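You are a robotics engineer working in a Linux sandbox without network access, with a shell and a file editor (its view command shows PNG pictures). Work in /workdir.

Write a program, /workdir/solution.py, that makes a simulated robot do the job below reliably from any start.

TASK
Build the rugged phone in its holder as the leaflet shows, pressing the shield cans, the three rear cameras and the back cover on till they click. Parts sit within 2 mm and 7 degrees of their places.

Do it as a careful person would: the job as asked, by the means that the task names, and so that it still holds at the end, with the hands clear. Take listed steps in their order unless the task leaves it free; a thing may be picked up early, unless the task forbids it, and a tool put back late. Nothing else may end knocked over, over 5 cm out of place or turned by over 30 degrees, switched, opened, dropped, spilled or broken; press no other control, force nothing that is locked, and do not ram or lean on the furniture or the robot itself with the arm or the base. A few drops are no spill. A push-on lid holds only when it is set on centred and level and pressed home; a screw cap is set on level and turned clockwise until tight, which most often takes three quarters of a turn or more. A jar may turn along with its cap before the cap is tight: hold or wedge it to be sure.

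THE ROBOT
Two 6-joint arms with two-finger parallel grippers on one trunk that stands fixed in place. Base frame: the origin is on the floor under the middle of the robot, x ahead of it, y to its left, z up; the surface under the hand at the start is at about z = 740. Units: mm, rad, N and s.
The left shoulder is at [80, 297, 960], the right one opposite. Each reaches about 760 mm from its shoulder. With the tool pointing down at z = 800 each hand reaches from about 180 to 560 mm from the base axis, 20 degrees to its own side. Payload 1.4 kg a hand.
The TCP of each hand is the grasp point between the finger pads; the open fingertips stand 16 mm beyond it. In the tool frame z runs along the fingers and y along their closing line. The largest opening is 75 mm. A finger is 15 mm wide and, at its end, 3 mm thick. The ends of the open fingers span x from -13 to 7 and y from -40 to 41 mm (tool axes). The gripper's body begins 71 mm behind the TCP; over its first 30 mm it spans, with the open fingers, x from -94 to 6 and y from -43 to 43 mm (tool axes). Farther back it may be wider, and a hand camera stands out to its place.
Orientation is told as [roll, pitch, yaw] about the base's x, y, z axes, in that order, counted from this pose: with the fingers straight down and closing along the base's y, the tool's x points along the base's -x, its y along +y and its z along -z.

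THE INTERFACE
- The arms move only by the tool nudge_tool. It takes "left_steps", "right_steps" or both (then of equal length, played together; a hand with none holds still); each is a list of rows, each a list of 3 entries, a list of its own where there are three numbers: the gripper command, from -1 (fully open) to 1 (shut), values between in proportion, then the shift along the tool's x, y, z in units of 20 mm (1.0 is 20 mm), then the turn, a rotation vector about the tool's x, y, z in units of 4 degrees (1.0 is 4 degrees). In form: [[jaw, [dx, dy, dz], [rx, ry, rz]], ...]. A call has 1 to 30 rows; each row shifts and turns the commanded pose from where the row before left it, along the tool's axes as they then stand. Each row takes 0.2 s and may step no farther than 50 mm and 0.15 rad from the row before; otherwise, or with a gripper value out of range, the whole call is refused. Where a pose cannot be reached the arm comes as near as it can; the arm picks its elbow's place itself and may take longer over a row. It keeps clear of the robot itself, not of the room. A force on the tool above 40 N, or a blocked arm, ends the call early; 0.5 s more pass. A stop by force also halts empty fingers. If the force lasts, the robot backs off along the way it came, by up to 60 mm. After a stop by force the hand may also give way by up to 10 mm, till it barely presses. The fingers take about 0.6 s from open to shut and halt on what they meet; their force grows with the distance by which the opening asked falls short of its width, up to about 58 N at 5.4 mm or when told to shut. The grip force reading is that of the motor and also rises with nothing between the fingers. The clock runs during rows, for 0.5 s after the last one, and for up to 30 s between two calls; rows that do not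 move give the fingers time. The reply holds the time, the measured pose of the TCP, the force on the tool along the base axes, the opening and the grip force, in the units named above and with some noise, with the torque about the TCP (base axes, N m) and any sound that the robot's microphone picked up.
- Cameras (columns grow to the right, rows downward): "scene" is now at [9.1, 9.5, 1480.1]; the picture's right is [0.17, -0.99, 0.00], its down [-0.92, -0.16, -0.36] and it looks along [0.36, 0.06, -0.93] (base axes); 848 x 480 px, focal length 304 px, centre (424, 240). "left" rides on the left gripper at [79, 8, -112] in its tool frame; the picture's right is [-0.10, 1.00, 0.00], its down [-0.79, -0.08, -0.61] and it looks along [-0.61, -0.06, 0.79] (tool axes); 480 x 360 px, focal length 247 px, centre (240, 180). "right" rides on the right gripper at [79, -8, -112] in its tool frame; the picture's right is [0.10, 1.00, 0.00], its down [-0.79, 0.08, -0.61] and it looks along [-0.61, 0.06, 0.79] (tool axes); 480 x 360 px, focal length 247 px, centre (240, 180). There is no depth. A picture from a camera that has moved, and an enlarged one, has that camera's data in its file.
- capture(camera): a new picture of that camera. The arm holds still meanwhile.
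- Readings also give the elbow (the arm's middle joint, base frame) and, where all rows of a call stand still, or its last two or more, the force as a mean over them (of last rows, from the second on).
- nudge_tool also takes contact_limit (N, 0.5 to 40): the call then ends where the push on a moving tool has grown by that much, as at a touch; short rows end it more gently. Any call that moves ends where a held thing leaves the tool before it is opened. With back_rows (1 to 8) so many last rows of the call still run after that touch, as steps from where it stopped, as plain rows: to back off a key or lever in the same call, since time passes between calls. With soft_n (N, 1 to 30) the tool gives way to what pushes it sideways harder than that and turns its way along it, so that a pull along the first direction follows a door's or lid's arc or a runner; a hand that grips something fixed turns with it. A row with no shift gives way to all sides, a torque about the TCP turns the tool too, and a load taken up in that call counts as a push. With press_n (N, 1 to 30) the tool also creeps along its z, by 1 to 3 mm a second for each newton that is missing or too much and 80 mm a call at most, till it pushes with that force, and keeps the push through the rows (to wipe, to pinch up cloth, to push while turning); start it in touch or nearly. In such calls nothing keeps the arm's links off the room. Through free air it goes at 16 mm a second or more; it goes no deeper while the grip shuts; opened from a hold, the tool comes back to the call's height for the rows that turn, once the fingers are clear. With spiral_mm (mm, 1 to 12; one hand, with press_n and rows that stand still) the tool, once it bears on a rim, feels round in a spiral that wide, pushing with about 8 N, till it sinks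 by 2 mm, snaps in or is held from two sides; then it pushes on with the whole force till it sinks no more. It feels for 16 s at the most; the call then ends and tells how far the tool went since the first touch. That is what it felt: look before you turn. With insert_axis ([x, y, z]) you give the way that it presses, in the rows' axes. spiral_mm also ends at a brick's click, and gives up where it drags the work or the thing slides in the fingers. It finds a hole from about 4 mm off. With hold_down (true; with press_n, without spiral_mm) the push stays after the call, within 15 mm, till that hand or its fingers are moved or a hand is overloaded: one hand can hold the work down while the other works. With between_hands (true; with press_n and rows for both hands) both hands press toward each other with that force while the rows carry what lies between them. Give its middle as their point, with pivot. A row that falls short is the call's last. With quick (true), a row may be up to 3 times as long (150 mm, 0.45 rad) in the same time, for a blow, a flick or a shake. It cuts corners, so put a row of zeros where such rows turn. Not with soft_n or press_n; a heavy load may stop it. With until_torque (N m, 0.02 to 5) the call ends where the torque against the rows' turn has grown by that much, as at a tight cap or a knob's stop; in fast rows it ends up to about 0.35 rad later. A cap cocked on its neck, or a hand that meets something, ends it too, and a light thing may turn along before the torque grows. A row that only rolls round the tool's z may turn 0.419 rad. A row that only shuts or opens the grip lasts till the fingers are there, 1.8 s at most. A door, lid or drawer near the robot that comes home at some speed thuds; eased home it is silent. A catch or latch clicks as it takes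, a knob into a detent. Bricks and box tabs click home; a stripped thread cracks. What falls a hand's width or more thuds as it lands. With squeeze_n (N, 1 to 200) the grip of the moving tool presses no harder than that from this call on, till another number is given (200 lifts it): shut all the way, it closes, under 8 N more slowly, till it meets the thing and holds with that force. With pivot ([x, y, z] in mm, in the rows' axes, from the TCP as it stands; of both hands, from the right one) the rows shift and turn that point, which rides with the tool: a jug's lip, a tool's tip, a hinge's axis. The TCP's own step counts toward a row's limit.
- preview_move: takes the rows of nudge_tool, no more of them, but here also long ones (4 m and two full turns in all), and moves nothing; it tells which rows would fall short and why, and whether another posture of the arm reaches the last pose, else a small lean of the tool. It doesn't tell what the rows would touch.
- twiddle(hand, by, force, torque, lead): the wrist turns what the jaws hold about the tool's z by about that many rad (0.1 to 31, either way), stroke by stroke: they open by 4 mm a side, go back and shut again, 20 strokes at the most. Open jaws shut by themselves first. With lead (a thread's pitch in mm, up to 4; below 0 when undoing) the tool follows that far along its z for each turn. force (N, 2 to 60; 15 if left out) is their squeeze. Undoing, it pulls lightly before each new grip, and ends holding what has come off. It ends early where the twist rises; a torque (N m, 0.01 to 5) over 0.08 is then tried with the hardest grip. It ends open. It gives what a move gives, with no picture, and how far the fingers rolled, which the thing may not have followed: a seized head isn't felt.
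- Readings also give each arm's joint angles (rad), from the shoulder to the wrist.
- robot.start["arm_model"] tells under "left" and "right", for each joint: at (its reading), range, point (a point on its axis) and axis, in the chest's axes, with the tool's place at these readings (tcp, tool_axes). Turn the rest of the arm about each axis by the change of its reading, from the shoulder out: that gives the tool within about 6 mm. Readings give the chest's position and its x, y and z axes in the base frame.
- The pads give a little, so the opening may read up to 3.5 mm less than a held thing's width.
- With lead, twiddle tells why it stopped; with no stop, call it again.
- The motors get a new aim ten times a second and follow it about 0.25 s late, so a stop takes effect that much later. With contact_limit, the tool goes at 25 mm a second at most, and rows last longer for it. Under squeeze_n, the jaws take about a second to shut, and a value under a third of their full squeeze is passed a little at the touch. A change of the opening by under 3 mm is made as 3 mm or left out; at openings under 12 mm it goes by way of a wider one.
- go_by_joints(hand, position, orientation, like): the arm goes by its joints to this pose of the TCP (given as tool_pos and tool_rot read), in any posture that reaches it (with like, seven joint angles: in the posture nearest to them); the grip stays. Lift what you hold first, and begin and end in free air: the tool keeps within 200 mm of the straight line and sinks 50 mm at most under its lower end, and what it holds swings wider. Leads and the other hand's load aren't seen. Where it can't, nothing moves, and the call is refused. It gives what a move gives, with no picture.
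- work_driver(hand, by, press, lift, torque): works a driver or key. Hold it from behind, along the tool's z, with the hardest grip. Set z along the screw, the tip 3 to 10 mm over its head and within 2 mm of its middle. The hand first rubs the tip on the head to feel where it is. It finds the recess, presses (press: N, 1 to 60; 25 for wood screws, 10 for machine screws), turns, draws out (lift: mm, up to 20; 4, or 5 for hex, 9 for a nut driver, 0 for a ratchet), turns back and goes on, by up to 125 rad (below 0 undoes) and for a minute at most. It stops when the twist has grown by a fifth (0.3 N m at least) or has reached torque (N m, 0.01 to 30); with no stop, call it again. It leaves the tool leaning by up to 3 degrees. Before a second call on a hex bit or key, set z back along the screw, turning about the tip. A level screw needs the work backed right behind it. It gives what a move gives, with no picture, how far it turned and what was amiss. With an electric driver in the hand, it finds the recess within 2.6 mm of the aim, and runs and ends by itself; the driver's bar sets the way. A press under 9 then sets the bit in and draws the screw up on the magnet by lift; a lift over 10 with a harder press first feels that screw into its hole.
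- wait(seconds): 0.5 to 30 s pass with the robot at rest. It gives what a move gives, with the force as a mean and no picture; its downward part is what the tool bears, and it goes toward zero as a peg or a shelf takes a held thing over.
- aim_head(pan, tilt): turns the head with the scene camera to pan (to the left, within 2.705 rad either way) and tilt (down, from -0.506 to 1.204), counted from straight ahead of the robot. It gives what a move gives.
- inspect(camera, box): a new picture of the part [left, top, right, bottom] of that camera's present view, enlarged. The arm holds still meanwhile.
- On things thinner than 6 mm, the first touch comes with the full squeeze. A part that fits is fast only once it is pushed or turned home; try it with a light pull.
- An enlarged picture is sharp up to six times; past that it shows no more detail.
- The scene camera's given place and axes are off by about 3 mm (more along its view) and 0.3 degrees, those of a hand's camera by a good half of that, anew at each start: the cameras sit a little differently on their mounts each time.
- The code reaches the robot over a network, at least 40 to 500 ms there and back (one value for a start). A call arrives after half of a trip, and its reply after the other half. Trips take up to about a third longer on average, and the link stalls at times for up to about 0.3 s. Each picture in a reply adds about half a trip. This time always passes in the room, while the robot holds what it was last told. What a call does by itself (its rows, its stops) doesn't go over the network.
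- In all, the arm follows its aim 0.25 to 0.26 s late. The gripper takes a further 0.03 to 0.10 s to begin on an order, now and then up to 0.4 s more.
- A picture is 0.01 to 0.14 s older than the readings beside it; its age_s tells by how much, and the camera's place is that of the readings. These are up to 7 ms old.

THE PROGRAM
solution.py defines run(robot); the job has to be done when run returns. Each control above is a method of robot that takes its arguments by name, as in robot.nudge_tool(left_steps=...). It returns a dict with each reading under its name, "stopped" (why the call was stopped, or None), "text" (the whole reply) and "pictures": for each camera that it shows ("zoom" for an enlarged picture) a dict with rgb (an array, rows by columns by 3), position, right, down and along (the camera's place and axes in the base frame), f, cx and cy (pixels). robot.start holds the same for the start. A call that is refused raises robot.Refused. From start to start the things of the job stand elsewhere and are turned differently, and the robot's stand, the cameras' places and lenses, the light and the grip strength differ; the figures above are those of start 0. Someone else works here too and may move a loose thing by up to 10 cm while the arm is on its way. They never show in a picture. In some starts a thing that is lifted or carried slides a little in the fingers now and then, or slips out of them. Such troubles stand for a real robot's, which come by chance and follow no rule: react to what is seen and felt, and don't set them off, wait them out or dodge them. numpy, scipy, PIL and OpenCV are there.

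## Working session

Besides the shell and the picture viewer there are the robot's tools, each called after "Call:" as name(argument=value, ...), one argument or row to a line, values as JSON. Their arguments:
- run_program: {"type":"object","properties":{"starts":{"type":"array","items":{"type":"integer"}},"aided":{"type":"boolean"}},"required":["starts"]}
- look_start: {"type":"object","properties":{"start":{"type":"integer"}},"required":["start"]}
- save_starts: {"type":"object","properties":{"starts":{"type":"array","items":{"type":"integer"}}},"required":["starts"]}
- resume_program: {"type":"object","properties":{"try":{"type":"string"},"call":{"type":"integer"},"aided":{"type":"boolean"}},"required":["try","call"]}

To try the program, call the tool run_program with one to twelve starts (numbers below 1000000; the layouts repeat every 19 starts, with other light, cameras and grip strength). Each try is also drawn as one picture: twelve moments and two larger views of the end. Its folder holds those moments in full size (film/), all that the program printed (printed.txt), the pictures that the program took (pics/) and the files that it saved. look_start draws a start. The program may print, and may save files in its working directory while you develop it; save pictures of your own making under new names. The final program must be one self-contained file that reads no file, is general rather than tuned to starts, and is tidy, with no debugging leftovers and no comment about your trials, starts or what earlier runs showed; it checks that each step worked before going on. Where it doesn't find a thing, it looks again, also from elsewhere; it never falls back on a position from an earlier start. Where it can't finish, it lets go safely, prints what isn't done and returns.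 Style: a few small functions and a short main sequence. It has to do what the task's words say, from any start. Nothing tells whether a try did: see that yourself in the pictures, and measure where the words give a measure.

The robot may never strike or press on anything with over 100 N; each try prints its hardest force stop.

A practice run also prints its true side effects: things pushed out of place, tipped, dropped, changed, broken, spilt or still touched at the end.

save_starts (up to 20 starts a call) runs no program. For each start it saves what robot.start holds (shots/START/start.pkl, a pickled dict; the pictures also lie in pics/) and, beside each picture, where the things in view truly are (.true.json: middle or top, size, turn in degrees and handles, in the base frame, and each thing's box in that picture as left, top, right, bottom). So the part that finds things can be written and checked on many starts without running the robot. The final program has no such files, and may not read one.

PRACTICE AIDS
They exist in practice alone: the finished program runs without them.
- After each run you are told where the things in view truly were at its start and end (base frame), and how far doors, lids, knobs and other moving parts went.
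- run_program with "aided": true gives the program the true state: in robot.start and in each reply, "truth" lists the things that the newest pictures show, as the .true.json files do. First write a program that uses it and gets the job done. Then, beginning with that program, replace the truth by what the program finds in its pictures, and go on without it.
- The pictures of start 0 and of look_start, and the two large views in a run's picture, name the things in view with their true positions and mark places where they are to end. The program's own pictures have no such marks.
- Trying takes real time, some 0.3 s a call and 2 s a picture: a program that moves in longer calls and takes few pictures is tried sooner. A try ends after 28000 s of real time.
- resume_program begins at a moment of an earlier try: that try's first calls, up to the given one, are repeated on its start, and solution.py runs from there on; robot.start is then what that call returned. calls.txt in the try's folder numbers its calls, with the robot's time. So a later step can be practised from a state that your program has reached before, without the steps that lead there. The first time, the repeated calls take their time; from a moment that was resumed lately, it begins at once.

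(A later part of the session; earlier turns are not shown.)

```bash
cd /workdir && cat src/a_head.py src/b_model.py src/c_geom.py
```

```text
from collections import Counter
from contextlib import suppress

import cv2
import numpy as np
from scipy.optimize import linprog
from scipy.spatial.transform import Rotation


# ---------------------------------------------------------------- shapes
# Lengths are in mm. The "mat frame" has its origin on the mat under the phone's middle, x across the phone and
# y toward its camera end. A shape is a list of upright solids, turned as the part lies in the phone.

MAT, TABLE, PINK, NAVY = (85, 145, 200), (165, 160, 150), (230, 175, 185), (40, 50, 110)
WHITE, SILVER, STEEL, GREY = (232, 228, 212), (205, 203, 200), (120, 145, 170), (135, 135, 137)
DARK, CHARCOAL, BLACK, JET, ORANGE, BROWN = (70, 70, 70), (60, 60, 60), (50, 50, 50), (38, 38, 38), (228, 128, 48), (150, 75, 30)
PCB, GREEN, RED, BLUE, GOLD = (50, 78, 136), (35, 115, 55), (235, 95, 85), (65, 100, 195), (205, 165, 75)
FOAM, FLOOR, PCB_TOP, WALL = 7.85, 15.4, 1.45, 2.5
SIDES = (-1, 1)


def box(x, y, sx, sy, z0, z1, top, side=None, corner=0.0):
    """One solid: middle, half sizes, heights, corner radius, colour of its top and of its sides."""
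    return [[x, y, sx / 2, sy / 2, z0, z1, corner, *top, *(side or np.multiply(top, 0.75))]]


def disc(x, y, d, z0, z1, top, side=None):
    return box(x, y, d, d, z0, z1, top, side, d / 2)


def label(x, y, sx, sy, z, colour, corner=0.0):
    return box(x, y, sx, sy, z - 0.3, z + 0.05, colour, colour, corner)


def dot(x, y, d, z, colour):
    return label(x, y, d, d, z, colour, d / 2)


def join(shapes):
    return sum(shapes, [])


def fence(x, y, sx, sy, z0, z1, thick, colour, side):
    """Four walls round an opening of sx by sy."""
    return join(box(x + s * (sx + thick) / 2, y, thick, sy + 2 * thick, z0, z1, colour, side)
                + box(x, y + s * (sy + thick) / 2, sx, thick, z0, z1, colour, side) for s in SIDES)


def pocket(x, y, sx, sy, floor=ORANGE, wall=BROWN):
    return label(x, y, sx + 0.5, sy + 0.5, FLOOR, floor) + fence(x, y, sx + 0.5, sy + 0.5, FLOOR, FLOOR + 1.5, 1.1, GREY, wall) \
        + fence(x, y, sx + 2.7, sy + 2.7, FLOOR, FLOOR + WALL, 0.4, GREY, GREY)


def socket(x, y, sx, sy):
    top = PCB_TOP + WALL
    return label(x, y, sx + 0.8, sy + 0.8, PCB_TOP, BLACK) + fence(x, y, sx + 0.8, sy + 0.8, PCB_TOP, top - 1.15, 0.9, SILVER, BLACK) \
        + fence(x, y, sx + 2.6, sy + 2.6, top - 1.2, top, 0.35, SILVER, SILVER) + fence(x, y, sx + 3.3, sy + 3.3, PCB_TOP, top, 0.03, SILVER, PCB)


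def lens(size, ring):
    return box(0, 0, size - 0.15, size - 0.15, 0, 5.7, SILVER, STEEL, 1) + label(0, 0, size - 1.45, size - 1.45, 6.45, BLACK) \
        + disc(0, 0, size - 2.3, 6.5, 8.35, ring) + dot(0, 0, size - 4.55, 8.35, BLACK) + dot(0, 0, size * 0.29, 8.4, NAVY)


def can(size, columns, colour, side):
    return box(0, 0, size - 0.2, 9.8, 0, 3.7, colour, side, 1) \
        + join(dot(4 * k - 2 * columns + 2, 2 * s, 0.95, 3.95, DARK) for k in range(columns) for s in SIDES)


def window(x0, x1, x, size):
    """The strip of the bracket's plate from x0 to x1, with a square window at x."""
    return join(box((a + b) / 2, 0, b - a, 35, 3.9, 5.5, CHARCOAL) for a, b in ((x0, x - size / 2), (x + size / 2, x1))) \
        + join(box(x, (a + b) / 2, size, b - a, 3.9, 5.5, CHARCOAL) for a, b in ((-17.5, 6.5 - size / 2), (6.5 + size / 2, 17.5)))


MAT_SHAPE = box(-62.2, 0, 328.6, 698.8, -8, 0, MAT, (150, 130, 90), 5)
MAT_MIDDLE = np.array([*MAT_SHAPE[0][:2], 0])
HOLDER = box(0, 0, 108, 198, 0, 11.55, WHITE, (170, 175, 170), 7) + join(
    box(45.25 * a, 78.4 * b, 6.1, 30, 11.55, 14.8, WHITE) + box(26.8 * a, 90.3 * b, 30.9, 6.1, 11.55, 14.8, WHITE) for a in SIDES for b in SIDES)
FRAME = box(0, 0, 81.8, 171.9, 11.55, FLOOR, GREY, BLACK, 10) + join(
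    box(38.1 * s, 0, 1.5, 151.5, FLOOR, FLOOR + WALL, GREY, DARK) + box(0, 83.1 * s, 61.5, 1.5, FLOOR, FLOOR + WALL, GREY, DARK) for s in SIDES) \
    + pocket(26, 74, 12, 12) + pocket(0, 74, 20, 12) + pocket(-26, 74, 15, 12) + pocket(26.25, -56.5, 17.5, 15) + pocket(-21, -56.5, 28, 15) \
    + pocket(32.6, 14, 5, 20) + pocket(-32.6, -34, 5, 20) + pocket(0, -10, 54, 70, DARK, BLACK) + dot(5, -56.5, 13.5, FLOOR + 1.45, ORANGE) \
    + join(disc(x, y, 2.9, FLOOR, 25.4, GOLD, (150, 105, 30)) for x, y in ((30, 36.5), (-32.5, 36.5), (32.5, -34), (-32.5, 14), (17, -72), (-12, -72)))
ANTENNA = box(0, 0, 4.95, 20, 0, 6.15, GREEN, corner=1) + join(label(0, 4.72 * k, 3.1, 3.1, 6.2, (240, 210, 110)) for k in (-1.5, -0.5, 0.5, 1.5))
SHAPES = {
    'main board': box(0, 0, 71.9, 35, 0, PCB_TOP, PCB, corner=2) + socket(22.5, 6.5, 12, 12) + socket(1, 6.5, 14, 14)
    + socket(-23, 6.5, 17, 17) + socket(14, -10.5, 17, 10) + socket(-16, -10.5, 24, 10),
    'headphone socket': box(0, 0, 14.95, 11.9, 0, 6.3, WHITE, corner=1) + label(0, 0, 5.4, 11.3, 6.35, BLACK),
    'earpiece': box(0, 0, 19.75, 11.75, 0, 6.35, BLACK, corner=1) + label(0, 0, 16.1, 8.55, 6.4, (150, 150, 145), 2),
    'selfie camera': box(0, 0, 11.8, 11.8, 0, 5.3, CHARCOAL, JET, 1) + disc(0, 0, 8, 5.3, 6.9, CHARCOAL, BLACK) + dot(0, 0, 6.6, 6.9, JET)
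    + dot(0, 0, 2.6, 6.95, NAVY),
    'long shield can': can(24, 5, SILVER, STEEL),
    'short shield can': can(17, 3, GOLD, (115, 115, 70)),
    'large camera': lens(17, BLACK),
    'medium camera': lens(14, BLUE),
    'small camera': lens(12, (200, 55, 45)),
    'camera bracket': window(-36, -10, -23, 18.6) + window(-10, 12, 1, 15.6) + window(12, 36, 22.5, 13.6),
    'loudspeaker': box(0, 0, 27.75, 14.7, 0, 6.8, BLACK, corner=1) + label(0, 0, 22.55, 10.6, 6.85, (150, 150, 145), 2.5),
    'vibration motor': disc(0, 0, 12.9, 0, 6, (170, 170, 165), STEEL) + dot(0, 0, 9.1, 6.55, BLUE),
    'sim reader': box(0, 0, 17.25, 14.65, 0, 5.8, SILVER, STEEL, 1) + label(0, 0, 14.75, 6.05, 5.9, (85, 80, 65)),
    'charge port board': box(0, 0, 46, 14, 0, PCB_TOP, PCB, corner=1) + box(0.1, -3.3, 8.6, 7.6, PCB_TOP, 4.35, (155, 150, 142), GREY, 1)
    + join(label(*mark, PCB_TOP, GREY) for mark in ((15.1, -1, 3.4, 3.4), (-18.2, -4.95, 1.6, 3.7), (-16.75, -1.95, 1.7, 1.9), (-12.8, 4.8, 1.6, 2)))
    + label(15.1, -1, 2.6, 2.6, PCB_TOP + 0.05, BLACK),
    'port guard': box(0, 0, 50, 14.1, 3.9, 5.45, WHITE, corner=1.5) + join(box(21.7 * s, 0, 1.5, 11.7, 0, 3.9, WHITE) for s in SIDES)
    + dot(17, 2.1, 3.9, 5.45, GREY) + dot(-12, 2.1, 3.9, 5.45, GREY),
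    'far antenna strip': ANTENNA,
    'near antenna strip': ANTENNA,
    'battery': box(0, 0, 53.9, 70.1, 0, 7, (215, 212, 212), (160, 170, 185), 2) + label(0, 30.45, 52.3, 7.65, 7, RED)
    + box(0, 36.6, 12, 3.8, 0.8, 4.3, (205, 125, 50)),
    'charging coil': box(0, 0, 72, 56, 0, 1.4, DARK, corner=2.5) + disc(0, 0, 41.6, 1.4, 4.4, (190, 120, 70), (110, 60, 30)) + dot(0, 0, 16.6, 4.4, DARK),
    'back cover': box(0, 3.9, 81.7, 171.3, 0, 14.85, (225, 115, 60), (160, 70, 30), 9) + box(0, 58.15, 67.8, 24, 14.85, 15.45, BLACK, corner=4)
    + box(0, 0, 25.2, 71.5, 14.85, 23.4, BLACK, corner=4),
}
# The kit's foam blocks: middle, size, and the turn in degrees of the part that belongs on each.
KIT = {
    'main board': (3, 160, 49.8, 21.8, 0), 'headphone socket': (43, 322, 12, 9, 0), 'earpiece': (43, 225, 9, 17, 90),
    'selfie camera': (43, 275, 9, 9, 0), 'long shield can': (-27, 225, 21, 7, 0), 'short shield can': (-27, 275, 7, 14, 90),
    'large camera': (-97, 225, 14, 14, 0), 'medium camera': (-97, 275, 11, 11, 0), 'small camera': (-97, 322, 9, 9, 0),
    'camera bracket': (-132, 160, 69.9, 30, 0), 'loudspeaker': (43, -255, 25, 12, 0), 'vibration motor': (43, -315, 10, 10, 0),
    'sim reader': (-22, -255, 12, 14.5, 90), 'charge port board': (-127, -255, 35.9, 9.9, 0), 'port guard': (-127, -315, 45.9, 10.8, 0),
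    'far antenna strip': (-12, -315, 4.9, 17, 0), 'near antenna strip': (-57, -315, 4.9, 17, 0),
    'battery': (13, -170, 39.9, 54, 0), 'charging coil': (-122, -170, 53.9, 40, 0),
}
BOARD = MAT_SHAPE + join(box(x, y, sx, sy, 0, FOAM, PINK, (185, 140, 160)) for x, y, sx, sy, _ in KIT.values())
# The parts in the leaflet's order: the place in the phone, the part that it is measured from, the width to grip
# across x and across y, and how far above its underside the fingers end, either way or each way.
PARTS = {
    'main board': ((0, 47.5, 17.5), None, (72, 35), -0.4),
    'headphone socket': ((-26, 74, FLOOR), None, (15, 12), 2.9),
    'earpiece': ((0, 74, FLOOR), None, (20, 12), 2.9),
    'selfie camera': ((26, 74, FLOOR), None, (12, 12), 3.0),
    'long shield can': ((-16, -10.5, PCB_TOP), 'main board', (24, 10), 1.5),
    'short shield can': ((14, -10.5, PCB_TOP), 'main board', (17, 10), 1.5),
    'large camera': ((-23, 6.5, PCB_TOP), 'main board', (17, 17), 2.6),
    'medium camera': ((1, 6.5, PCB_TOP), 'main board', (14, 14), 2.6),
    'small camera': ((22.5, 6.5, PCB_TOP), 'main board', (12, 12), 2.6),
    'camera bracket': ((0, 47.5, 17.4 + PCB_TOP), None, (72, 35), (2.2, 3.4)),
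    'loudspeaker': ((-21, -56.5, FLOOR), None, (28, 15), 3.2),
    'vibration motor': ((5, -56.5, FLOOR), None, (13, 13), 2.8),
    'sim reader': ((26.25, -56.5, FLOOR), None, (17.5, 15), 2.7),
    'charge port board': ((0, -74.1, 17.4), None, (46, 14), -0.6),
    'port guard': ((0, -74.1, 17.4 + PCB_TOP), None, (50, 14), (2.2, 3.4)),
    'far antenna strip': ((32.6, 14, FLOOR), None, (5, 20), 2.9),
    'near antenna strip': ((-32.6, -34, FLOOR), None, (5, 20), 2.9),
    'battery': ((0, -10, FLOOR), None, (54, 70), 2.8),
    'charging coil': ((0, -10, FLOOR + 7), None, (41.6, 41.6), 1.75),
    'back cover': ((0, -3.9, FLOOR), None, (25.5, 71), 16.3),
}
ROUND = ('vibration motor', 'charging coil')
FIRM = (BOARD, HOLDER, FRAME, SHAPES['main board'])
THIN = ('main board', 'charge port board')
# Parts that come down at a slant toward y, to pass their neighbours, and parts that the fingers may open only so far round.
SLANTS, SNUG = {'battery': -0.17}, {'charging coil': 8}
# How far from its place a part may seem to lie, where that is less than usual: farther off, the battery rides on its pocket's wall.
PLAY = {'battery': 1.5}
# Wide parts, whose size in a picture tells how far off they are.
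FLAT = (*THIN, 'camera bracket', 'port guard', 'battery', 'charging coil')
CLICKS = ('long shield can', 'short shield can', 'large camera', 'medium camera', 'small camera', 'back cover')
# ---------------------------------------------------------------- poses

def pose(p=(0, 0, 0), rotation=np.eye(3)):
    T = np.eye(4)
    T[:3, :3], T[:3, 3] = rotation, p
    return T


def turn(axes, *degrees):
    return Rotation.from_euler(axes, degrees if len(degrees) > 1 else degrees[0], degrees=True).as_matrix()


def flat(x, y, z, yaw=0.0):
    return pose((x, y, z), turn('z', yaw))


def inv(T):
    return pose(-T[:3, :3].T @ T[:3, 3], T[:3, :3].T)


def carry(T, points):
    return np.asarray(points, float) @ T[:3, :3].T + T[:3, 3]


def step_pose(step):
    return pose(step[:3], Rotation.from_rotvec(step[3:]).as_matrix())


def step_of(T):
    return np.r_[T[:3, 3], Rotation.from_matrix(T[:3, :3]).as_rotvec()]


def yaw_of(T):
    return np.degrees(np.arctan2(T[1, 0], T[0, 0]))


def lean_of(T):
    return np.degrees(np.arccos(np.clip(T[2, 2], -1, 1)))


def unit(v):
    return v / (np.linalg.norm(v, axis=-1, keepdims=True) + 1e-9)
```

```bash
cd /workdir && cat src/d_vision.py
```

```text
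# ---------------------------------------------------------------- seeing

FOCUS, FAR = 150, 3000


class View:
    """A picture with its camera's pose in the mat frame, and a mask of what the hand doesn't hide."""

    def __init__(self, picture, T, enlarged=False):
        self.rgb, self.f, self.T, self.enlarged = picture['rgb'].astype(np.float32), picture['f'], T, enlarged
        self.centre = np.array([picture['cx'], picture['cy']]) - 0.5
        self.free = np.ones(self.rgb.shape[:2], np.uint8)

    def pixels(self, points):
        p = carry(inv(self.T), points)
        return self.centre + self.f * p[..., :2] / np.maximum(p[..., 2:], 1)

    def rays(self, uv):
        return unit(np.c_[(uv - self.centre) / self.f, np.ones(len(uv))]) @ self.T[:3, :3].T

    def shows(self, uv):
        size = np.array(self.free.shape[::-1])
        at = np.clip(uv, 0, size - 1).astype(int)
        return ((uv > 3) & (uv < size - 4)).all(1) & (self.free[at[:, 1], at[:, 0]] > 0)

    def sample(self, uv):
        return cv2.remap(self.rgb, uv.astype(np.float32), None, cv2.INTER_LINEAR, borderMode=cv2.BORDER_REPLICATE)


def camera_pose(picture):
    axes = np.column_stack([picture['right'], picture['down'], picture['along']])
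    return pose(picture['position'], Rotation.from_matrix(axes).as_matrix())


def cast(things, eye, rays):
    """How far each ray goes among the things, given as (solids, pose), and the colour that it meets."""
    depth, colour = np.full(len(rays), 1e4), np.tile(np.array(TABLE, float), (len(rays), 1))
    for solids, T in things:
        solids, o, d = np.asarray(solids), carry(inv(T), eye), rays @ T[:3, :3] + 1e-9
        low = np.c_[solids[:, :2] - solids[:, 2:4], solids[:, 4]] - o
        high = np.c_[solids[:, :2] + solids[:, 2:4], solids[:, 5]] - o
        middle, reach = (low + high) / 2, np.linalg.norm(high - low, axis=1) / 2
        r, s = np.nonzero((d @ middle.T) ** 2 > (middle ** 2).sum(1) - reach ** 2)
        a, b = low[s] / d[r], high[s] / d[r]
        enter, leave = np.minimum(a, b), np.maximum(a, b)
        k = solids[s, 6] >= solids[s, 2:4].max(1)
        dk, mk = d[r[k], :2], middle[s[k], :2]
        dd = (dk ** 2).sum(1)
        along = (dk * mk).sum(1) / dd
        half = along ** 2 - ((mk ** 2).sum(1) - solids[s[k], 2] ** 2) / dd
        half = np.sign(half) * np.sqrt(np.abs(half))
        enter[k, :2], leave[k, :2] = (along - half)[:, None], (along + half)[:, None]
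        t = enter.max(1)
        hits = np.flatnonzero((t < leave.min(1)) & (t > 0) & (t < depth[r]))
        hits = hits[np.argsort(-t[hits])]
        depth[r[hits]] = t[hits]
        colour[r[hits]] = np.where((enter[hits, 2] >= t[hits])[:, None], solids[s[hits], 7:10], solids[s[hits], 10:13])
    return depth, colour


def rims(solids, eye, spacing):
    """Points and directions along the rims of the solids, and up the flanks of tall round ones."""
    out = []
    for x, y, hx, hy, z0, z1, corner in np.asarray(solids)[:, :7]:
        if corner >= max(hx, hy):
            a = np.linspace(0, 2 * np.pi, max(10, int(2 * np.pi * hx / spacing)), endpoint=False)
            n = np.c_[np.cos(a), np.sin(a)]
            xy = n * hx + (x, y)
            across = unit(np.array([y - eye[1], eye[0] - x]))
            out += [[[*((x, y) + s * hx * across), z, 0, 0, 1]] for s in SIDES for z in np.arange(z0 + 2.5, z1 - 1, spacing)]
        else:
            xs, ys = ((np.arange(k) + 0.5) / k * 2 * h - h for h in (hx - corner, hy - corner)
                      for k in [int(2 * h / spacing + 0.5) or 1])
            xy = np.vstack([np.c_[0 * ys + s * hx, ys] for s in (-1, 1)] + [np.c_[xs, 0 * xs + s * hy] for s in (-1, 1)]) + (x, y)
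            n = np.repeat([[-1, 0], [1, 0], [0, -1], [0, 1]], [len(ys)] * 2 + [len(xs)] * 2, 0)
        rows = np.c_[xy, np.full(len(xy), z1), -n[:, 1], n[:, 0], np.zeros(len(xy))]
        out.append(rows)
        if z1 - z0 > 0.5:
            out.append(rows[((eye[:2] - xy) * n).sum(1) > 0] - (0, 0, z1 - z0, 0, 0, 0))
    return np.vstack(out)


def tones(rgb, shade=0.3):
    """Colours as numbers whose distance counts hue in full, and shade only by a share."""
    logs = np.log(rgb + 15)
    return logs - (1 - shade) * logs.mean(-1, keepdims=True)


class Edges:
    """The edge points of some things that a view should show, with the change of colour and of hue across each."""

    def __init__(self, view, things, others=()):
        eye, rows = view.T[:3, 3], []
        for solids, T in things:
            solids = np.asarray(solids)
            distance = max(np.linalg.norm(T[:3, 3] - eye) if solids[:, 2].max() < 100 else eye[2], 120)
            r = rims(solids, carry(inv(T), eye), 5 * distance / view.f)
            rows.append(np.c_[carry(T, r[:, :3]), r[:, 3:] @ T[:3, :3].T])
        rows = np.vstack(rows)
        rows = rows[view.shows(view.pixels(rows[:, :3]))]
        uv = view.pixels(rows[:, :3])
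        normal = unit(view.pixels(rows[:, :3] + rows[:, 3:]) - uv)[:, ::-1] * (1, -1)
        depth, colour = cast([*things, *others], eye, view.rays(np.vstack([uv, uv + 1.5 * normal, uv - 1.5 * normal])))
        n = len(rows)
        change, hue = (c[n:2 * n] - c[2 * n:] for c in (colour, tones(colour, 0)))
        keep = (depth[:n] > np.linalg.norm(rows[:, :3] - eye, axis=1) - 0.3) & (np.linalg.norm(change, axis=1) > 30)
        self.view, self.points, self.normal, self.change, self.hue = view, rows[keep, :3], normal[keep], change[keep], hue[keep]

    def responses(self, reach):
        """How much the picture looks like each edge (0 to 1), at every half pixel across it."""
        uv, across = self.view.pixels(self.points), np.arange(-2 * reach - 2, 2 * reach + 3) / 2
        middle = uv[:, None] + self.normal[:, None] * across[:, None]
        along = self.normal[:, ::-1] * (1, -1)
        profile = np.mean([self.view.sample(middle + k * along[:, None]) for k in (-2, -1, 0, 1, 2)], 0)
        # The hue shows an edge also where a shadow lies along it.
        profiles = np.array([np.einsum('nkc,nc->nk', seen, due / (0.5 * (due ** 2).sum(1, keepdims=True) + 0.25))
                             for seen, due in ((profile, self.change), (tones(profile, 0), self.hue))])
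        slope = (profiles[..., 4:] - profiles[..., :-4]).max(0, initial=0)
        return slope / (slope + 0.5)


def peaks(response, expected, width):
    """The likeliest place of each edge near where it is expected, in pixels, and its strength."""
    reach = (response.shape[1] - 1) / 4
    across = np.arange(1, response.shape[1] - 1) / 2 - reach
    a, b, c = response[:, :-2], response[:, 1:-1], response[:, 2:]
    score = b * ((b >= a) & (b > c)) * np.exp(-0.5 * ((across - expected[:, None]) / width) ** 2)
    row, k = np.arange(len(b)), score.argmax(1)
    a, b, c = a[row, k], b[row, k], c[row, k]
    return across[k] + np.clip(0.25 * (c - a) / (2 * b - a - c + 1e-6), -0.3, 0.3), b * (score[row, k] > 0)


def slopes(edges, frame):
    """Pixels that each edge point moves across its edge for a small step, in the frame's axes, of what it is on."""
    view = edges.view
    p = carry(inv(view.T), edges.points)
    g = np.c_[edges.normal, -(edges.normal * p[:, :2]).sum(1) / p[:, 2]] * view.f / p[:, 2:]
    g = g @ view.T[:3, :3].T @ frame[:3, :3]
    return np.c_[g, np.cross(carry(inv(frame), edges.points), g)]


def fit(edge_sets, frame, spread, reach, centre=np.zeros(6)):
    """The small step that lays the edges on the pictures' own, given its expected size along and about the frame's axes.

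    Also gives the share of the edges that is then found, and the step's covariance.
    """
    J = np.vstack([slopes(e, frame) for e in edge_sets])
    prior = np.diag(1 / np.square(np.r_[spread[:3], np.radians(spread[3:])]))
    if len(J) < 8:
        return np.zeros(6), 0.0, np.linalg.inv(prior)
    response = np.vstack([e.responses(reach) for e in edge_sets if len(e.points)])
    step = np.zeros(6)
    for width in np.geomspace(reach / 1.5, 0.7, 9):
        found, strength = peaks(response, J @ step, 1.5 * width)
        weight = strength ** 2 / (1 + ((found - J @ step) / width) ** 2) ** 2 / (0.5 + width ** 2)
        H = J.T @ (J * weight[:, None]) + prior
        step = np.linalg.solve(H, J.T @ (weight * found) + prior @ centre)
    return step, np.mean((strength > 0.35) & (np.abs(found - J @ step) < 1.2)), np.linalg.inv(H)


def gradients(view, shrink):
    """The picture's colour slopes along columns and rows, smaller and with strong edges toned down."""
    small = cv2.GaussianBlur(cv2.resize(view.rgb, None, fx=1 / shrink, fy=1 / shrink, interpolation=cv2.INTER_AREA), (0, 0), 0.9)
    g = np.array([cv2.Sobel(small, -1, 1, 0), cv2.Sobel(small, -1, 0, 1)]) / 8
    free = cv2.resize(view.free, small.shape[1::-1], interpolation=cv2.INTER_NEAREST)
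    return g * (free / (np.sqrt((g ** 2).sum((0, 3))) + 12))[..., None].astype(np.float32)


def grid(*ranges):
    """All points whose coordinates go from -reach to reach, for each given (reach, step)."""
    return np.stack(np.meshgrid(*(step * np.arange(-int(reach / step), int(reach / step) + 1) for reach, step in ranges)), -1).reshape(-1, len(ranges))


def slide(edges, shifts):
    """How well the edges match the picture at each of the shifts in pixels, the smaller ones a little better."""
    score = -1e-4 * np.linalg.norm(shifts, axis=1)
    if len(edges.points) < 8:
        return score
    at, (u, v) = np.rint((edges.view.pixels(edges.points) + 0.5) / 2 - 0.5).astype(int), np.rint(shifts.T / 2).astype(int)
    low, size, pad = at.min(0), np.ptp(at, axis=0) + 1, np.abs([u, v]).max()
    for axis, layer in enumerate(gradients(edges.view, 2)):
        template = np.zeros((size[1], size[0], 3), np.float32)
        np.add.at(template, (at[:, 1] - low[1], at[:, 0] - low[0]), unit(edges.change) * edges.normal[:, axis, None])
        padded = cv2.copyMakeBorder(layer, pad, pad, pad, pad, cv2.BORDER_CONSTANT)
        window = padded[low[1]:low[1] + size[1] + 2 * pad, low[0]:low[0] + size[0] + 2 * pad]
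        score = score + cv2.matchTemplate(window, template, cv2.TM_CCORR)[v + pad, u + pad]
    return score


def shift_views(views, change):
    for view in views:
        view.T = change @ view.T


def place_camera(views, things, others, reach, spread=(20, 20, 20, 5, 5, 5), rounds=(8, 4, 3)):
    """Corrects the poses of the views, all alike, by the things of known place.

    Gives the share of their edges that is found, and the covariance of the point in focus.
    """
    first = views[0]
    if reach:
        shifts = grid((reach, 2), (reach, 2))
        u, v = shifts[slide(Edges(first, things, others), shifts).argmax()] / first.f
        shift_views(views, first.T @ step_pose(np.array([0, 0, 0, v, -u, 0])) @ inv(first.T))
    for width in rounds:
        frame = first.T @ pose((0, 0, FOCUS))
        step, share, cov = fit([Edges(view, things, others) for view in views], frame, spread, width)
        shift_views(views, frame @ inv(step_pose(step)) @ inv(frame))
    return share, cov


def locate(solids, guess, views, others, spread, reach=0, axes=np.eye(4)):
    """The pose of a thing near a guess, and the share of its edges that is found there.

    spread: the expected error along and about the axes, which are fixed to the thing.
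    reach: how many mm it may lie aside in the enlarged views.
    """
    frame = guess @ axes
    if reach:
        middle = carry(guess, (0, 0, np.asarray(solids)[:, 5].mean()))
        moves = grid(*((reach * size / max(spread[:3]), step) for size, step in zip(spread, (0.4, 0.4, 1)))) @ frame[:3, :3].T
        scores = [slide(Edges(view, [(solids, guess)], others), view.pixels(middle + moves) - view.pixels(middle)) for view in views if view.enlarged]
        frame = pose(moves[np.argmax(sum(scores) - 1e-4 * np.abs(moves).sum(1))]) @ frame
    start = frame
    for width in (14, 8, 4, 3)[reach < 7:]:
        edge_sets = [Edges(view, [(solids, frame @ inv(axes))], others) for view in views]
        step, share, _ = fit(edge_sets, frame, spread, width, step_of(inv(frame) @ start))
        frame = frame @ step_pose(step)
    return frame @ inv(axes), share


def shades(view, things, step):
    """At every so many pixels: the picture's tone with the light's tint taken out, and the tone that the things should show."""
    uv = np.moveaxis(np.indices(view.free.shape)[::-1, ::step, ::step], 0, 2)
    depth, colour = cast(things, view.T[:3, 3], view.rays(uv.reshape(-1, 2)))
    seen, due = tones(cv2.blur(view.rgb, (3, 3))[::step, ::step]), tones(colour.reshape(*uv.shape[:2], 3))
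    free = view.free[::step, ::step] > 0
    known = free & (depth.reshape(free.shape) < FAR)
    return seen - np.median((seen - due)[known if known.any() else free], 0), due


def evidence(solids, T, views, others):
    """Whether the colours of the views speak for a thing at a pose (up to 1) or against it (down to -1)."""
    sums = np.zeros(2)
    for view in views:
        seen, due = np.stack([shades(view, things, 5) for things in (others, [*others, (solids, T)])], 1)
        sums += np.linalg.norm(seen - due, axis=3)[:, (due[0] != due[1]).any(2) & (view.free[::5, ::5] > 0)].sum(1)
    return (sums[0] - sums[1]) / (sums.sum() + 1e-9)


def from_above(middle, radius, scale):
    """An empty view of a square round a point from far above, with so many pixels to a mm, and the points that it shows."""
    size = 2 * int(radius * scale) + 1
    view = View({'rgb': np.zeros((size, size, 3)), 'f': FAR * scale, 'cx': size / 2, 'cy': size / 2},
                pose(np.add(middle, (0, 0, FAR)), turn('x', 180)))
    down, right = (np.indices((size, size)) - size // 2) / scale
    return view, middle + np.dstack([right, -down, 0 * right])


def surprises(view, known, points):
    """At points near the mat: the picture's tone, how far it is from what the known things explain, and whether it counts."""
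    maps = view.pixels(points).astype(np.float32)
    tone, due = (cv2.remap(layer.astype(np.float32), maps / 2, None, cv2.INTER_LINEAR) for layer in shades(view, known, 2))
    odd = np.min([np.linalg.norm(tone - np.roll(due, (a, b), (0, 1)), axis=2) for a in (-2, 0, 2) for b in (-2, 0, 2)], 0)
    return tone, odd, (np.abs(points - MAT_MIDDLE)[..., :2] < np.add(MAT_SHAPE[0][2:4], (45, 80))).all(2)


def search(solids, view, known, middle, radius, scale, step):
    """The best match for a thing that lies level with a point and within a radius of it: its score and pose.

    Edges count, and where there are known things, also the colours that these don't explain. step: the degrees between the turns tried.
    """
    solids = np.asarray(solids)
    top = np.add(middle, (0, 0, solids[:, 4:6].mean()))
    seen, points = from_above(top, radius, scale)
    maps = view.pixels(points).astype(np.float32)
    seen.rgb, seen.free = view.sample(maps), cv2.remap(view.free, maps, None, cv2.INTER_NEAREST)
    model, spots = from_above(top, np.linalg.norm(np.abs(solids[:, :2]) + solids[:, 2:4], axis=1).max() + 8, scale)
    depth, colour = cast([(solids, pose(middle))], model.T[:3, 3], unit(spots - model.T[:3, 3]).reshape(-1, 3))
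    inside, colour, layers, found = depth.reshape(model.free.shape) < 2 * FAR, colour.reshape(model.rgb.shape), [], []
    if known:
        colour[~inside] = MAT
        tone, odd, near = surprises(view, known, points)
        for paint in np.unique(colour[inside], axis=0):
            off, mask = np.linalg.norm(tone - tones(paint), axis=2), np.float32((colour == paint).all(2) & inside)
            layers.append((np.float32((odd - off) / (odd + off + 0.1) * seen.free * near),
                           (mask - 0.6 * cv2.GaussianBlur(mask, (0, 0), 5) * ~inside) / inside.sum()))
        seen.free = seen.free * near * cv2.dilate(np.clip(odd / 0.12 - 0.9, 0, 1), np.ones((7, 7)))
    slopes_seen = cv2.split(np.dstack(gradients(seen, 1)))
    for yaw in range(-180, 180, step):
        warp = cv2.getRotationMatrix2D(model.centre, yaw, 1)
        model.rgb, *masks = (cv2.warpAffine(np.float32(picture), warp, inside.shape, borderMode=cv2.BORDER_REPLICATE)
                             for picture in (colour, *(mask for _, mask in layers)))
        slopes_due = np.dstack(gradients(model, 1))
        pairs = zip([*slopes_seen, *(layer for layer, _ in layers)], [*cv2.split(slopes_due / (slopes_due ** 2).sum()), *masks])
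        _, score, _, (u, v) = cv2.minMaxLoc(sum(cv2.filter2D(layer, -1, mask, borderType=cv2.BORDER_CONSTANT) for layer, mask in pairs))
        found.append((score, flat(*points[v, u, :2], middle[2], yaw)))
    return max(found, key=lambda match: match[0])


def fingertip(view):
    """The middle of the last 6 square mm of the finger that an enlarged view shows against the mat. None if it isn't clear."""
    crop = np.s_[95:265, 150:330]
    blue, free = cv2.GaussianBlur(view.rgb[..., 2] - view.rgb[..., 0], (0, 0), 1.5)[crop], view.free[crop] > 0
    dark = blue < 0.5 * np.median(blue[free])
    labels = cv2.connectedComponents(dark.astype(np.uint8))[1]
    finger = labels == np.bincount(labels[dark & ~free], minlength=2).argmax()
    top = finger.any(1).argmax()
    column = int(np.flatnonzero(finger[top]).mean())
    window = np.zeros_like(finger)
    window[max(top - 15, 0):top + 45, max(column - 45, 0):column + 45] = True
    near = cv2.dilate(finger.astype(np.uint8), np.ones((9, 9))) > 0
    if (window & ~near).sum() < 1500 or np.median(blue[free]) < 20:
        return None
    finger = window & near & (blue < (np.median(blue[window & ~near]) + np.median(blue[window & finger])) / 2)
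    counts = finger.sum(1)
    weight = finger * np.clip((6 * (view.f / FOCUS) ** 2 - np.cumsum(counts) + counts) / np.maximum(counts, 1), 0, 1)[:, None]
    return (np.indices(finger.shape)[::-1] * weight).sum((1, 2)) / (weight.sum() + 1e-9) + (crop[1].start, crop[0].start)
```

```bash
cd /workdir && cat src/f_plan.py; cat dev/mk.sh dev/pre.py dev/hooks.py dev/none.py; diff src_071/e_arm.py src/e_arm.py
```

```text
# ---------------------------------------------------------------- planning

TILTS = np.arange(-30, 41, 5)
# How much wider than a part the fingers may open, and what a tight opening costs where it is taken and where it is let go.
GAPS, TIGHT = (22, 12, 8, 5, 3.5), (15, 6)
SPOTS = np.array([(x, y, 0.0) for x in range(-200, 81, 20) for y in range(-320, 321, 20)])


def above(T, height):
    return pose((0, 0, height)) @ T


def kit_place(name):
    x, y, _, _, yaw = KIT[name]
    return flat(x, y, FOAM, yaw)


def extent(name):
    """A part's size along x and y, and its height."""
    solids = np.asarray(SHAPES[name])
    return np.r_[2 * (np.abs(solids[:, :2]) + solids[:, 2:4]).max(0), solids[:, 5].max()]


def patch(size, step):
    """Points all over a rectangle round the origin."""
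    return np.array([(x, y, 0) for x in np.linspace(-size[0] / 2, size[0] / 2, int(size[0] / step) + 2)
                     for y in np.linspace(-size[1] / 2, size[1] / 2, int(size[1] / step) + 2)])


def heights(things, points):
    """The top of whatever stands under each point."""
    top = np.full(len(points), -8.0)
    for solids, T in things:
        local = carry(inv(T), points)
        solids = np.asarray(solids)
        solids = solids[((solids[:, :2] + solids[:, 2:4] > local[:, :2].min(0)) & (solids[:, :2] - solids[:, 2:4] < local[:, :2].max(0))).all(1)]
        beyond = np.maximum(np.abs(local[:, None, :2] - solids[:, :2]) - solids[:, 2:4] + solids[:, 6:7], 0)
        inside = np.linalg.norm(beyond, axis=2) <= solids[:, 6]
        top = np.maximum(top, np.where(inside, points[:, 2:] + solids[:, 5] - local[:, 2:], -8).max(1, initial=-8))
    return top


def bare(things, points, overhang=0):
    """Whether only the mat lies under the points, or the table up to so many mm beside the mat."""
    return (np.abs(points - MAT_MIDDLE)[:, :2] < np.add(MAT_SHAPE[0][2:4], overhang)).all() and heights(things, points).max() < 0.5


def overlap(things, hand, width, gap, margin=0):
    """How much higher the hand has to be for its fingers to clear the things by a margin while they open from a width by a gap."""
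    points = []
    for z in (0, 1.5, 3, 5, 8, 12):
        far, thick = (np.interp(z, FINGER[:, 0], FINGER[:, k]) for k in (1, 2))
        points += [(x, s * (width / 2 + y), z) for x in np.linspace(-5.5 - margin, far + 0.5 + margin, 9) for s in SIDES
                   for y in np.linspace(0.4, thick + gap / 2 + 0.3 + margin, 7)]
    points = carry(hand, points)
    return (heights(things, points) - points[:, 2]).max()


def strain(arm, hands):
    """What it costs an arm to work at each of the poses: infinite where it can't."""
    q, short = arm.angles(np.array(hands))
    room = np.minimum(q - arm.range[0], arm.range[1] - q)
    # How far the hand stays from the robot's plate, and its camera ahead of that.
    beyond = (arm.forward(q)[0] @ BULK.T)[:, [0, 2]] - PLATE[[0, 2], None]
    clear, ahead = (np.linalg.norm(np.maximum(beyond, 0), axis=1) - RADII).min(1), beyond[:, 0, 0]
    cost = (np.maximum(0.35 - room, 0) * (1, 1, 5, 10, 10, 5)).sum(1) + np.interp(clear, (-10, 7, 30), (10, 2.3, 0)) + 0.05 * np.maximum(55 - ahead, 0)
    # The straighter the elbow, the more the hand wanders.
    cost += np.interp(q[:, 2], (0.5, 0.7, 0.9, 1.2), (8, 4, 1.2, 0))
    return np.where((short < 0.5) & (room.min(1) > 0.1) & (clear > -10) & (ahead > 7), cost, np.inf)


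class Grip:
    """A way to hold a part: the arm, the hand's pose and its level axes in the part's frame, the part's width there, and the cost."""

    def __init__(self, arm, name, yaw, tilt, shift):
        self.arm, self.name, self.yaw, self.tilt = arm, name, yaw, tilt
        self.width, low = (np.broadcast_to(pair, 2)[int(yaw % 180 == 0)] for pair in PARTS[name][2:])
        # The fingertips' lowest corner, and how far from the part's middle it goes for the pads to bear evenly.
        corner, ahead = (-5, -np.interp(tilt, (0, 10, 20, 35), (6.5, 5, 3.5, 2))) if tilt >= 0 else (8, max(7 + 0.28 * tilt, 1))
        self.axes = flat(0, 0, low, yaw) @ pose((-shift, 0, 0))
        self.hand = self.axes @ hand_pose((ahead * (0.7 if name in ROUND else 1), 0, 0), 0, tilt) @ pose((-corner, 0, 0))
        self.cost = ((tilt - 7) / 14) ** 2 + (shift / 20) ** 2 + 2.5 * arm.setbacks[name, yaw]
        self.widest = SNUG.get(name, 75 - self.width)
        # A finger that comes down on the end of a light part tips it.
        self.cost += 6 * (self.widest < 3.5)
        self.gaps, self.held = np.minimum(GAPS[:2], self.widest), None

    def holds(self):
        """Whether the fingers stand as far apart as they do on the part."""
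        return -3 - self.width / 40 < self.arm.width - self.width < 1.2

    def make_room(self, ends, things):
        """Chooses how far to open at the source (0) and the goal (1), and holds higher where the fingers need it."""
        raised = 0
        for end, T in ends.items():
            # At the goal the fingers may come to rest on firm things; else they have to clear everything.
            near = [(solids, above(at, -1.1 if end and any(solids is firm for firm in FIRM) else 0.3))
                    for solids, at in (*things, (SHAPES[self.name], T))]
            options = [(max(overlap(near, T @ self.hand, self.width, gap - 2 * end * (gap < 6), max(gap - 5, 0) / 5), 0), gap)
                       for gap in np.minimum(GAPS[end:], self.widest)]
            lift, self.gaps[end] = min(options, key=lambda option: 6 * option[0] + TIGHT[end] / option[1])
            raised = max(raised, lift)
        self.hand = above(self.hand, raised)
        self.cost += 6 * raised + (TIGHT / self.gaps).sum() - 1 if raised < 1.2 else np.inf


def best_grip(arm, name, yaw, ends, things):
    """The best grip of an arm on a part from one side, for its source (0), its goal (1) or both."""
    shifts = (0, -18, 18) if PARTS[name][2][yaw % 180 > 0] > 50 else (0,)
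    grips = [Grip(arm, name, yaw, tilt, shift) for tilt in TILTS for shift in shifts]
    for grip, cost in zip(grips, sum(strain(arm, [T @ grip.hand for grip in grips]) for T in ends.values())):
        grip.cost += cost
    best, least = None, np.inf
    for grip in sorted(grips, key=lambda grip: grip.cost):
        if grip.cost < least:
            grip.make_room(ends, things)
        if grip.cost < least and (0 not in ends or arm.can_go(ends[0] @ grip.hand)):
            best, least = grip, grip.cost
    return best


def good_grips(arms, name, ends, things):
    """The best grips on a part from its different sides, the best of all first."""
    # The cover goes on held by the ends of its handle: held across, it hides the holder's ends from the camera.
    step = 30 if name in ROUND else 180 if name == 'back cover' and 1 in ends else 90
    grips = (best_grip(arm, name, yaw, ends, things) for arm in arms for yaw in range(0, 360, step))
    return sorted(filter(None, grips), key=lambda grip: grip.cost)[:6]


def free_places(name, near, goal, things):
    """Where a part may be set down on its way from a point to its goal. A thin one can be taken well only from its foam block."""
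    if name in THIN:
        return [kit_place(name) @ flat(0, 0, 0, yaw) for yaw in (0, 180)]
    size = extent(name)[:2] + 24
    spots = sorted(SPOTS[::2], key=lambda spot: np.linalg.norm(spot - near) + np.linalg.norm(spot - goal[:3, 3]))
    spots = [spot for spot in spots if bare(things, spot + patch([size.min()] * 2, 7))][:24]
    return [T for spot in spots for yaw in range(0, 360, 15) for T in [flat(*spot, yaw)] if bare(things, carry(T, patch(size, 7)), size.max() / 4)]


def stopover(arms, name, grips, near, goal, things):
    """The cost, the one of the grips, and the free place near a point that are best for taking a part on to its goal."""
    places, legs = free_places(name, near, goal, things), [grips, good_grips(arms, name, {1: goal}, things)]
    if not (places and all(legs)):
        return np.inf, None, None
    first, second = (np.array([grip.cost + strain(grip.arm, [T @ grip.hand for T in places]) for grip in leg]) for leg in legs)
    costs = first + second.min(0) + [1.5 * (heights(things, carry(T, patch(extent(name)[:2] + 44, 7))).max() > 0.5) for T in places]
    grip, place = np.unravel_index(costs.argmin(), costs.shape)
    return costs.min(), grips[grip], places[place]


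def plan(arms, name, source, goal, things, detour):
    """The grip for a part and where to put it: at its goal, or at a stopover if that saves more than a detour costs."""
    best = [(grip.cost, grip, goal) for grip in good_grips(arms, name, {0: source, 1: goal}, things)]
    if not best or best[0][0] > detour + 1:
        cost, grip, place = stopover(arms, name, good_grips(arms, name, {0: source}, things), source[:3, 3], goal, things)
        best.append((cost + detour, grip, place))
    cost, grip, place = min(best, key=lambda option: option[0])
    if cost == np.inf:
        raise Failed('no grip suits the ' + name)
    return grip, place


def best_hand(arms, point, spot, tilts=TILTS):
    """The arm and the hand's pose that best bring a spot of the hand's frame to a point."""
    turns = np.array([(yaw, tilt) for yaw in range(-180, 180, 15) for tilt in tilts])
    hands = [hand_pose(point, yaw, tilt) @ pose(np.negative(spot)) for yaw, tilt in turns]
    costs = np.array([strain(arm, hands) + (((turns - (0, 8)) / (150, 9)) ** 2).sum(1) for arm in arms])
    for arm, hand in zip(*np.unravel_index(np.argsort(costs, axis=None)[:40], costs.shape)):
        if costs[arm, hand] < np.inf and arms[arm].can_go(hands[hand]):
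            return arms[arm], hands[hand]
    raise Failed('a place is out of reach')
#!/bin/bash
cd /workdir; cat src/[a-x]_*.py dev/pre.py dev/hooks.py dev/$1.py > solution.py
import pickle
ORG={0:(410,86),1:(560,-64),2:(510,-14),3:(410,-14),4:(460,86),5:(460,86),6:(510,-14),7:(460,86),8:(460,36),9:(510,86),10:(410,86),11:(460,-14),12:(560,136),13:(410,86),14:(510,36),15:(510,-14),16:(460,36),17:(510,136),18:(510,86)}
np.set_printoptions(precision=2,suppress=True,linewidth=200)
def say(*a):
    with open('log.txt','a') as f: print(*a,file=f)
def kit_things(skip=()):
    return [(BOARD,np.eye(4)),(HOLDER,np.eye(4)),(FRAME,np.eye(4))]+[(SHAPES[n],flat(k[0],k[1],FOAM,k[4])) for n,k in KIT.items() if n in SHAPES and n not in skip and n!='camera bracket']
def true_origin(robot):
    t={x['name']:x for x in robot.start['truth']}
    k=[n for n in ('earpiece','main board','loudspeaker','charging coil','sim reader','large camera','port guard') if n in t][0]
    O=np.array(t[k]['centre'])-[*KIT[k][:2],0]; O[2]=748
    return O
import time
T0=time.time()
def draw(view,edges,s=2,reach=3):
    im=cv2.resize(view.rgb.astype(np.uint8)[...,::-1],None,fx=s,fy=s,interpolation=cv2.INTER_CUBIC)
    m=cv2.resize(view.free,im.shape[1::-1],interpolation=cv2.INTER_NEAREST)==0
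    im[m]=im[m]//2+np.array([60,0,60],np.uint8)
    for e in edges:
        if not len(e.points): continue
        f,st=peaks(e.responses(reach),np.zeros(len(e.points)),1.0)
        for p,ok in zip(view.pixels(e.points),(st>.35)&(abs(f)<1.2)):
            cv2.circle(im,tuple(np.rint(((p+.5)*s-.5)*16).astype(int)),16,(0,255,0) if ok else (0,0,255),-1,cv2.LINE_AA,4)
    return im
_locate=locate; COUNT=[0]
def locate(solids,guess,views,others,spread,reach=0,axes=np.eye(4)):
    T,share=_locate(solids,guess,views,others,spread,reach,axes)
    if reach: return T,share
    COUNT[0]+=1
    name=[n for n in SHAPES if SHAPES[n] is solids]
    pickle.dump(dict(name=name,guess=guess,T=T,share=share,spread=spread,reach=reach,axes=axes,others=[(np.asarray(s,np.float32),t) for s,t in others],views=[dict(jpg=cv2.imencode('.png',v.rgb.astype(np.uint8))[1],f=v.f,centre=v.centre,enlarged=v.enlarged,free=cv2.imencode('.png',v.free)[1],T=v.T) for v in views]),open('loc%03d.pkl'%COUNT[0],'wb'))
    with open('log.txt','a') as f: f.write('[%d]'%COUNT[0])
    return T,share
def brief(T):
    s=step_of(T); return '%s %s'%(s[:3],np.degrees(s[3:]).round(1))
_search=search
def search(solids,view,known,*a):
    COUNT[0]+=1; v=view
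    pickle.dump(dict(name=[n for n in SHAPES if SHAPES[n] is solids],args=a,others=[(np.asarray(s,np.float32),t) for s,t in known],views=[dict(jpg=cv2.imencode('.png',v.rgb.astype(np.uint8))[1],f=v.f,centre=v.centre,enlarged=True,free=cv2.imencode('.png',v.free)[1],T=v.T)]),open('loc%03d.pkl'%COUNT[0],'wb'))
    with open('log.txt','a') as f: f.write('[%d]'%COUNT[0])
    return _search(solids,view,known,*a)
def resumed(robot,start,upto,extra={}):
    """A bench at a later moment: the parts before upto lie in the phone."""
    first=pickle.load(open('/workdir/shots/%d/start.pkl'%(start%19),'rb'))
    now=dict(robot.start); now['arm_model']=first['arm_model']; pics={}
    for side in ('left','right'):
        pics[side]=robot.capture(camera=side)['pictures'][side]
    now['pictures']=pics
    now.update({k:v for k,v in robot.wait(seconds=0.5).items() if k!='pictures'}); robot.start=now
    bench=Bench(robot)
    for arm in bench.arms: arm.errors[9:12]=*ORG[start%19],748; arm.jaw=arm.width
    bench.where.pop('camera bracket')
    for name in list(PARTS)[:list(PARTS).index(upto) if upto else None]: bench.where[name]=bench.goal(name)
    bench.where.update(extra)
    return bench
_run=run
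def run(robot):
    cap=robot.capture
    def capture(**k):
        r=cap(**k)
        if 'truth' in r:
            with open('truth.pkl','ab') as f: pickle.dump((COUNT[0],r['clock'] if 'clock' in r else None,r['truth']),f)
        return r
    try: robot.capture=capture
    except Exception as e: say('no hook',e)
    _run(robot)
def pack(v): return dict(jpg=cv2.imencode('.png',v.rgb.astype(np.uint8))[1],f=v.f,centre=v.centre,enlarged=v.enlarged,free=cv2.imencode('.png',v.free)[1],T=v.T)
def dump_looks():
    _look=Arm.look
    def look(self,things,others=(),close=None):
        before=self.pose(); views=_look(self,things,others,close); COUNT[0]+=1
        pickle.dump(dict(name=['look'],before=before@self.mount,T=self.pose(),share=self.share[-1],mount=self.mount,things=[(np.asarray(s,np.float32),t) for s,t in things],others=[(np.asarray(s,np.float32),t) for s,t in others],views=[pack(v) for v in views]),open('loc%03d.pkl'%COUNT[0],'wb'))
        say('   look',COUNT[0],self.pose()[:3,3],'change',(self.pose()-before)[:3,3])
        return views
    Arm.look=look
def in_hand(bench,grip,views):
    T=grip.arm.pose()@grip.held; name=grip.name
    spread=(2,0.1,1 if name in FLAT else 0.1,0.3,2,3 if name in ROUND else 0.3)
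    found,share=locate(SHAPES[name],T,views,bench.things(name),spread,0,grip.axes)
    pickle.dump((grip.axes,grip.hand,grip.held),open('ax%03d.pkl'%COUNT[0],'wb'))
    return '%.2f %s'%(share,brief(inv(T@grip.axes)@found@grip.axes))
95c95
<         self.mount = inv(self.reading) @ camera_pose(robot.start['pictures'][side])
---
>         self.mount = self.given_mount = inv(self.reading) @ camera_pose(robot.start['pictures'][side])
103,105c103,108
<         self.reading = pose(reply[self.side + '_tool_pos'], axes) @ TIPS
<         q = self.inverse(self.reading, np.array(reply[self.side + '_joint angles'])[JOINTS], 2)[0][0]
<         moved, self.q = np.abs(q - self.q).sum(), q
---
>         self.follow(pose(reply[self.side + '_tool_pos'], axes) @ TIPS, np.array(reply[self.side + '_joint angles'])[JOINTS])
> 
>     def follow(self, reading, q):
>         """Takes in a reading of the hand's pose, with rough joint angles."""
>         q = self.inverse(reading, q, 2)[0][0]
>         moved, self.q, self.reading = np.abs(q - self.q).sum(), q, reading
301a305,309
>         # The joints may have crept since the last call.
>         reading = camera_pose(picture) @ inv(self.given_mount)
>         say('      drift', box is None, step_of(inv(self.reading) @ reading) * (1, 1, 1, 1000, 1000, 1000))
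>         if np.linalg.norm((reading - self.reading)[:3, 3]) > 0.3:
>             self.follow(reading, self.q)
356c364
<             views[1].T = views[0].T
---
>             views[1].T = views[0].T @ inv(guess) @ views[1].T
361,363c369,370
<         self.learn(views[0].T, 4 * cov + np.diag([0.03] * 3 + [0.0008] * 3) ** 2)
<         for view in views:
<             view.T = self.pose() @ self.mount
---
>         self.learn(views[-1].T, 4 * cov + np.diag([0.03] * 3 + [0.0008] * 3) ** 2)
>         shift_views(views, self.pose() @ self.mount @ inv(views[-1].T))
```

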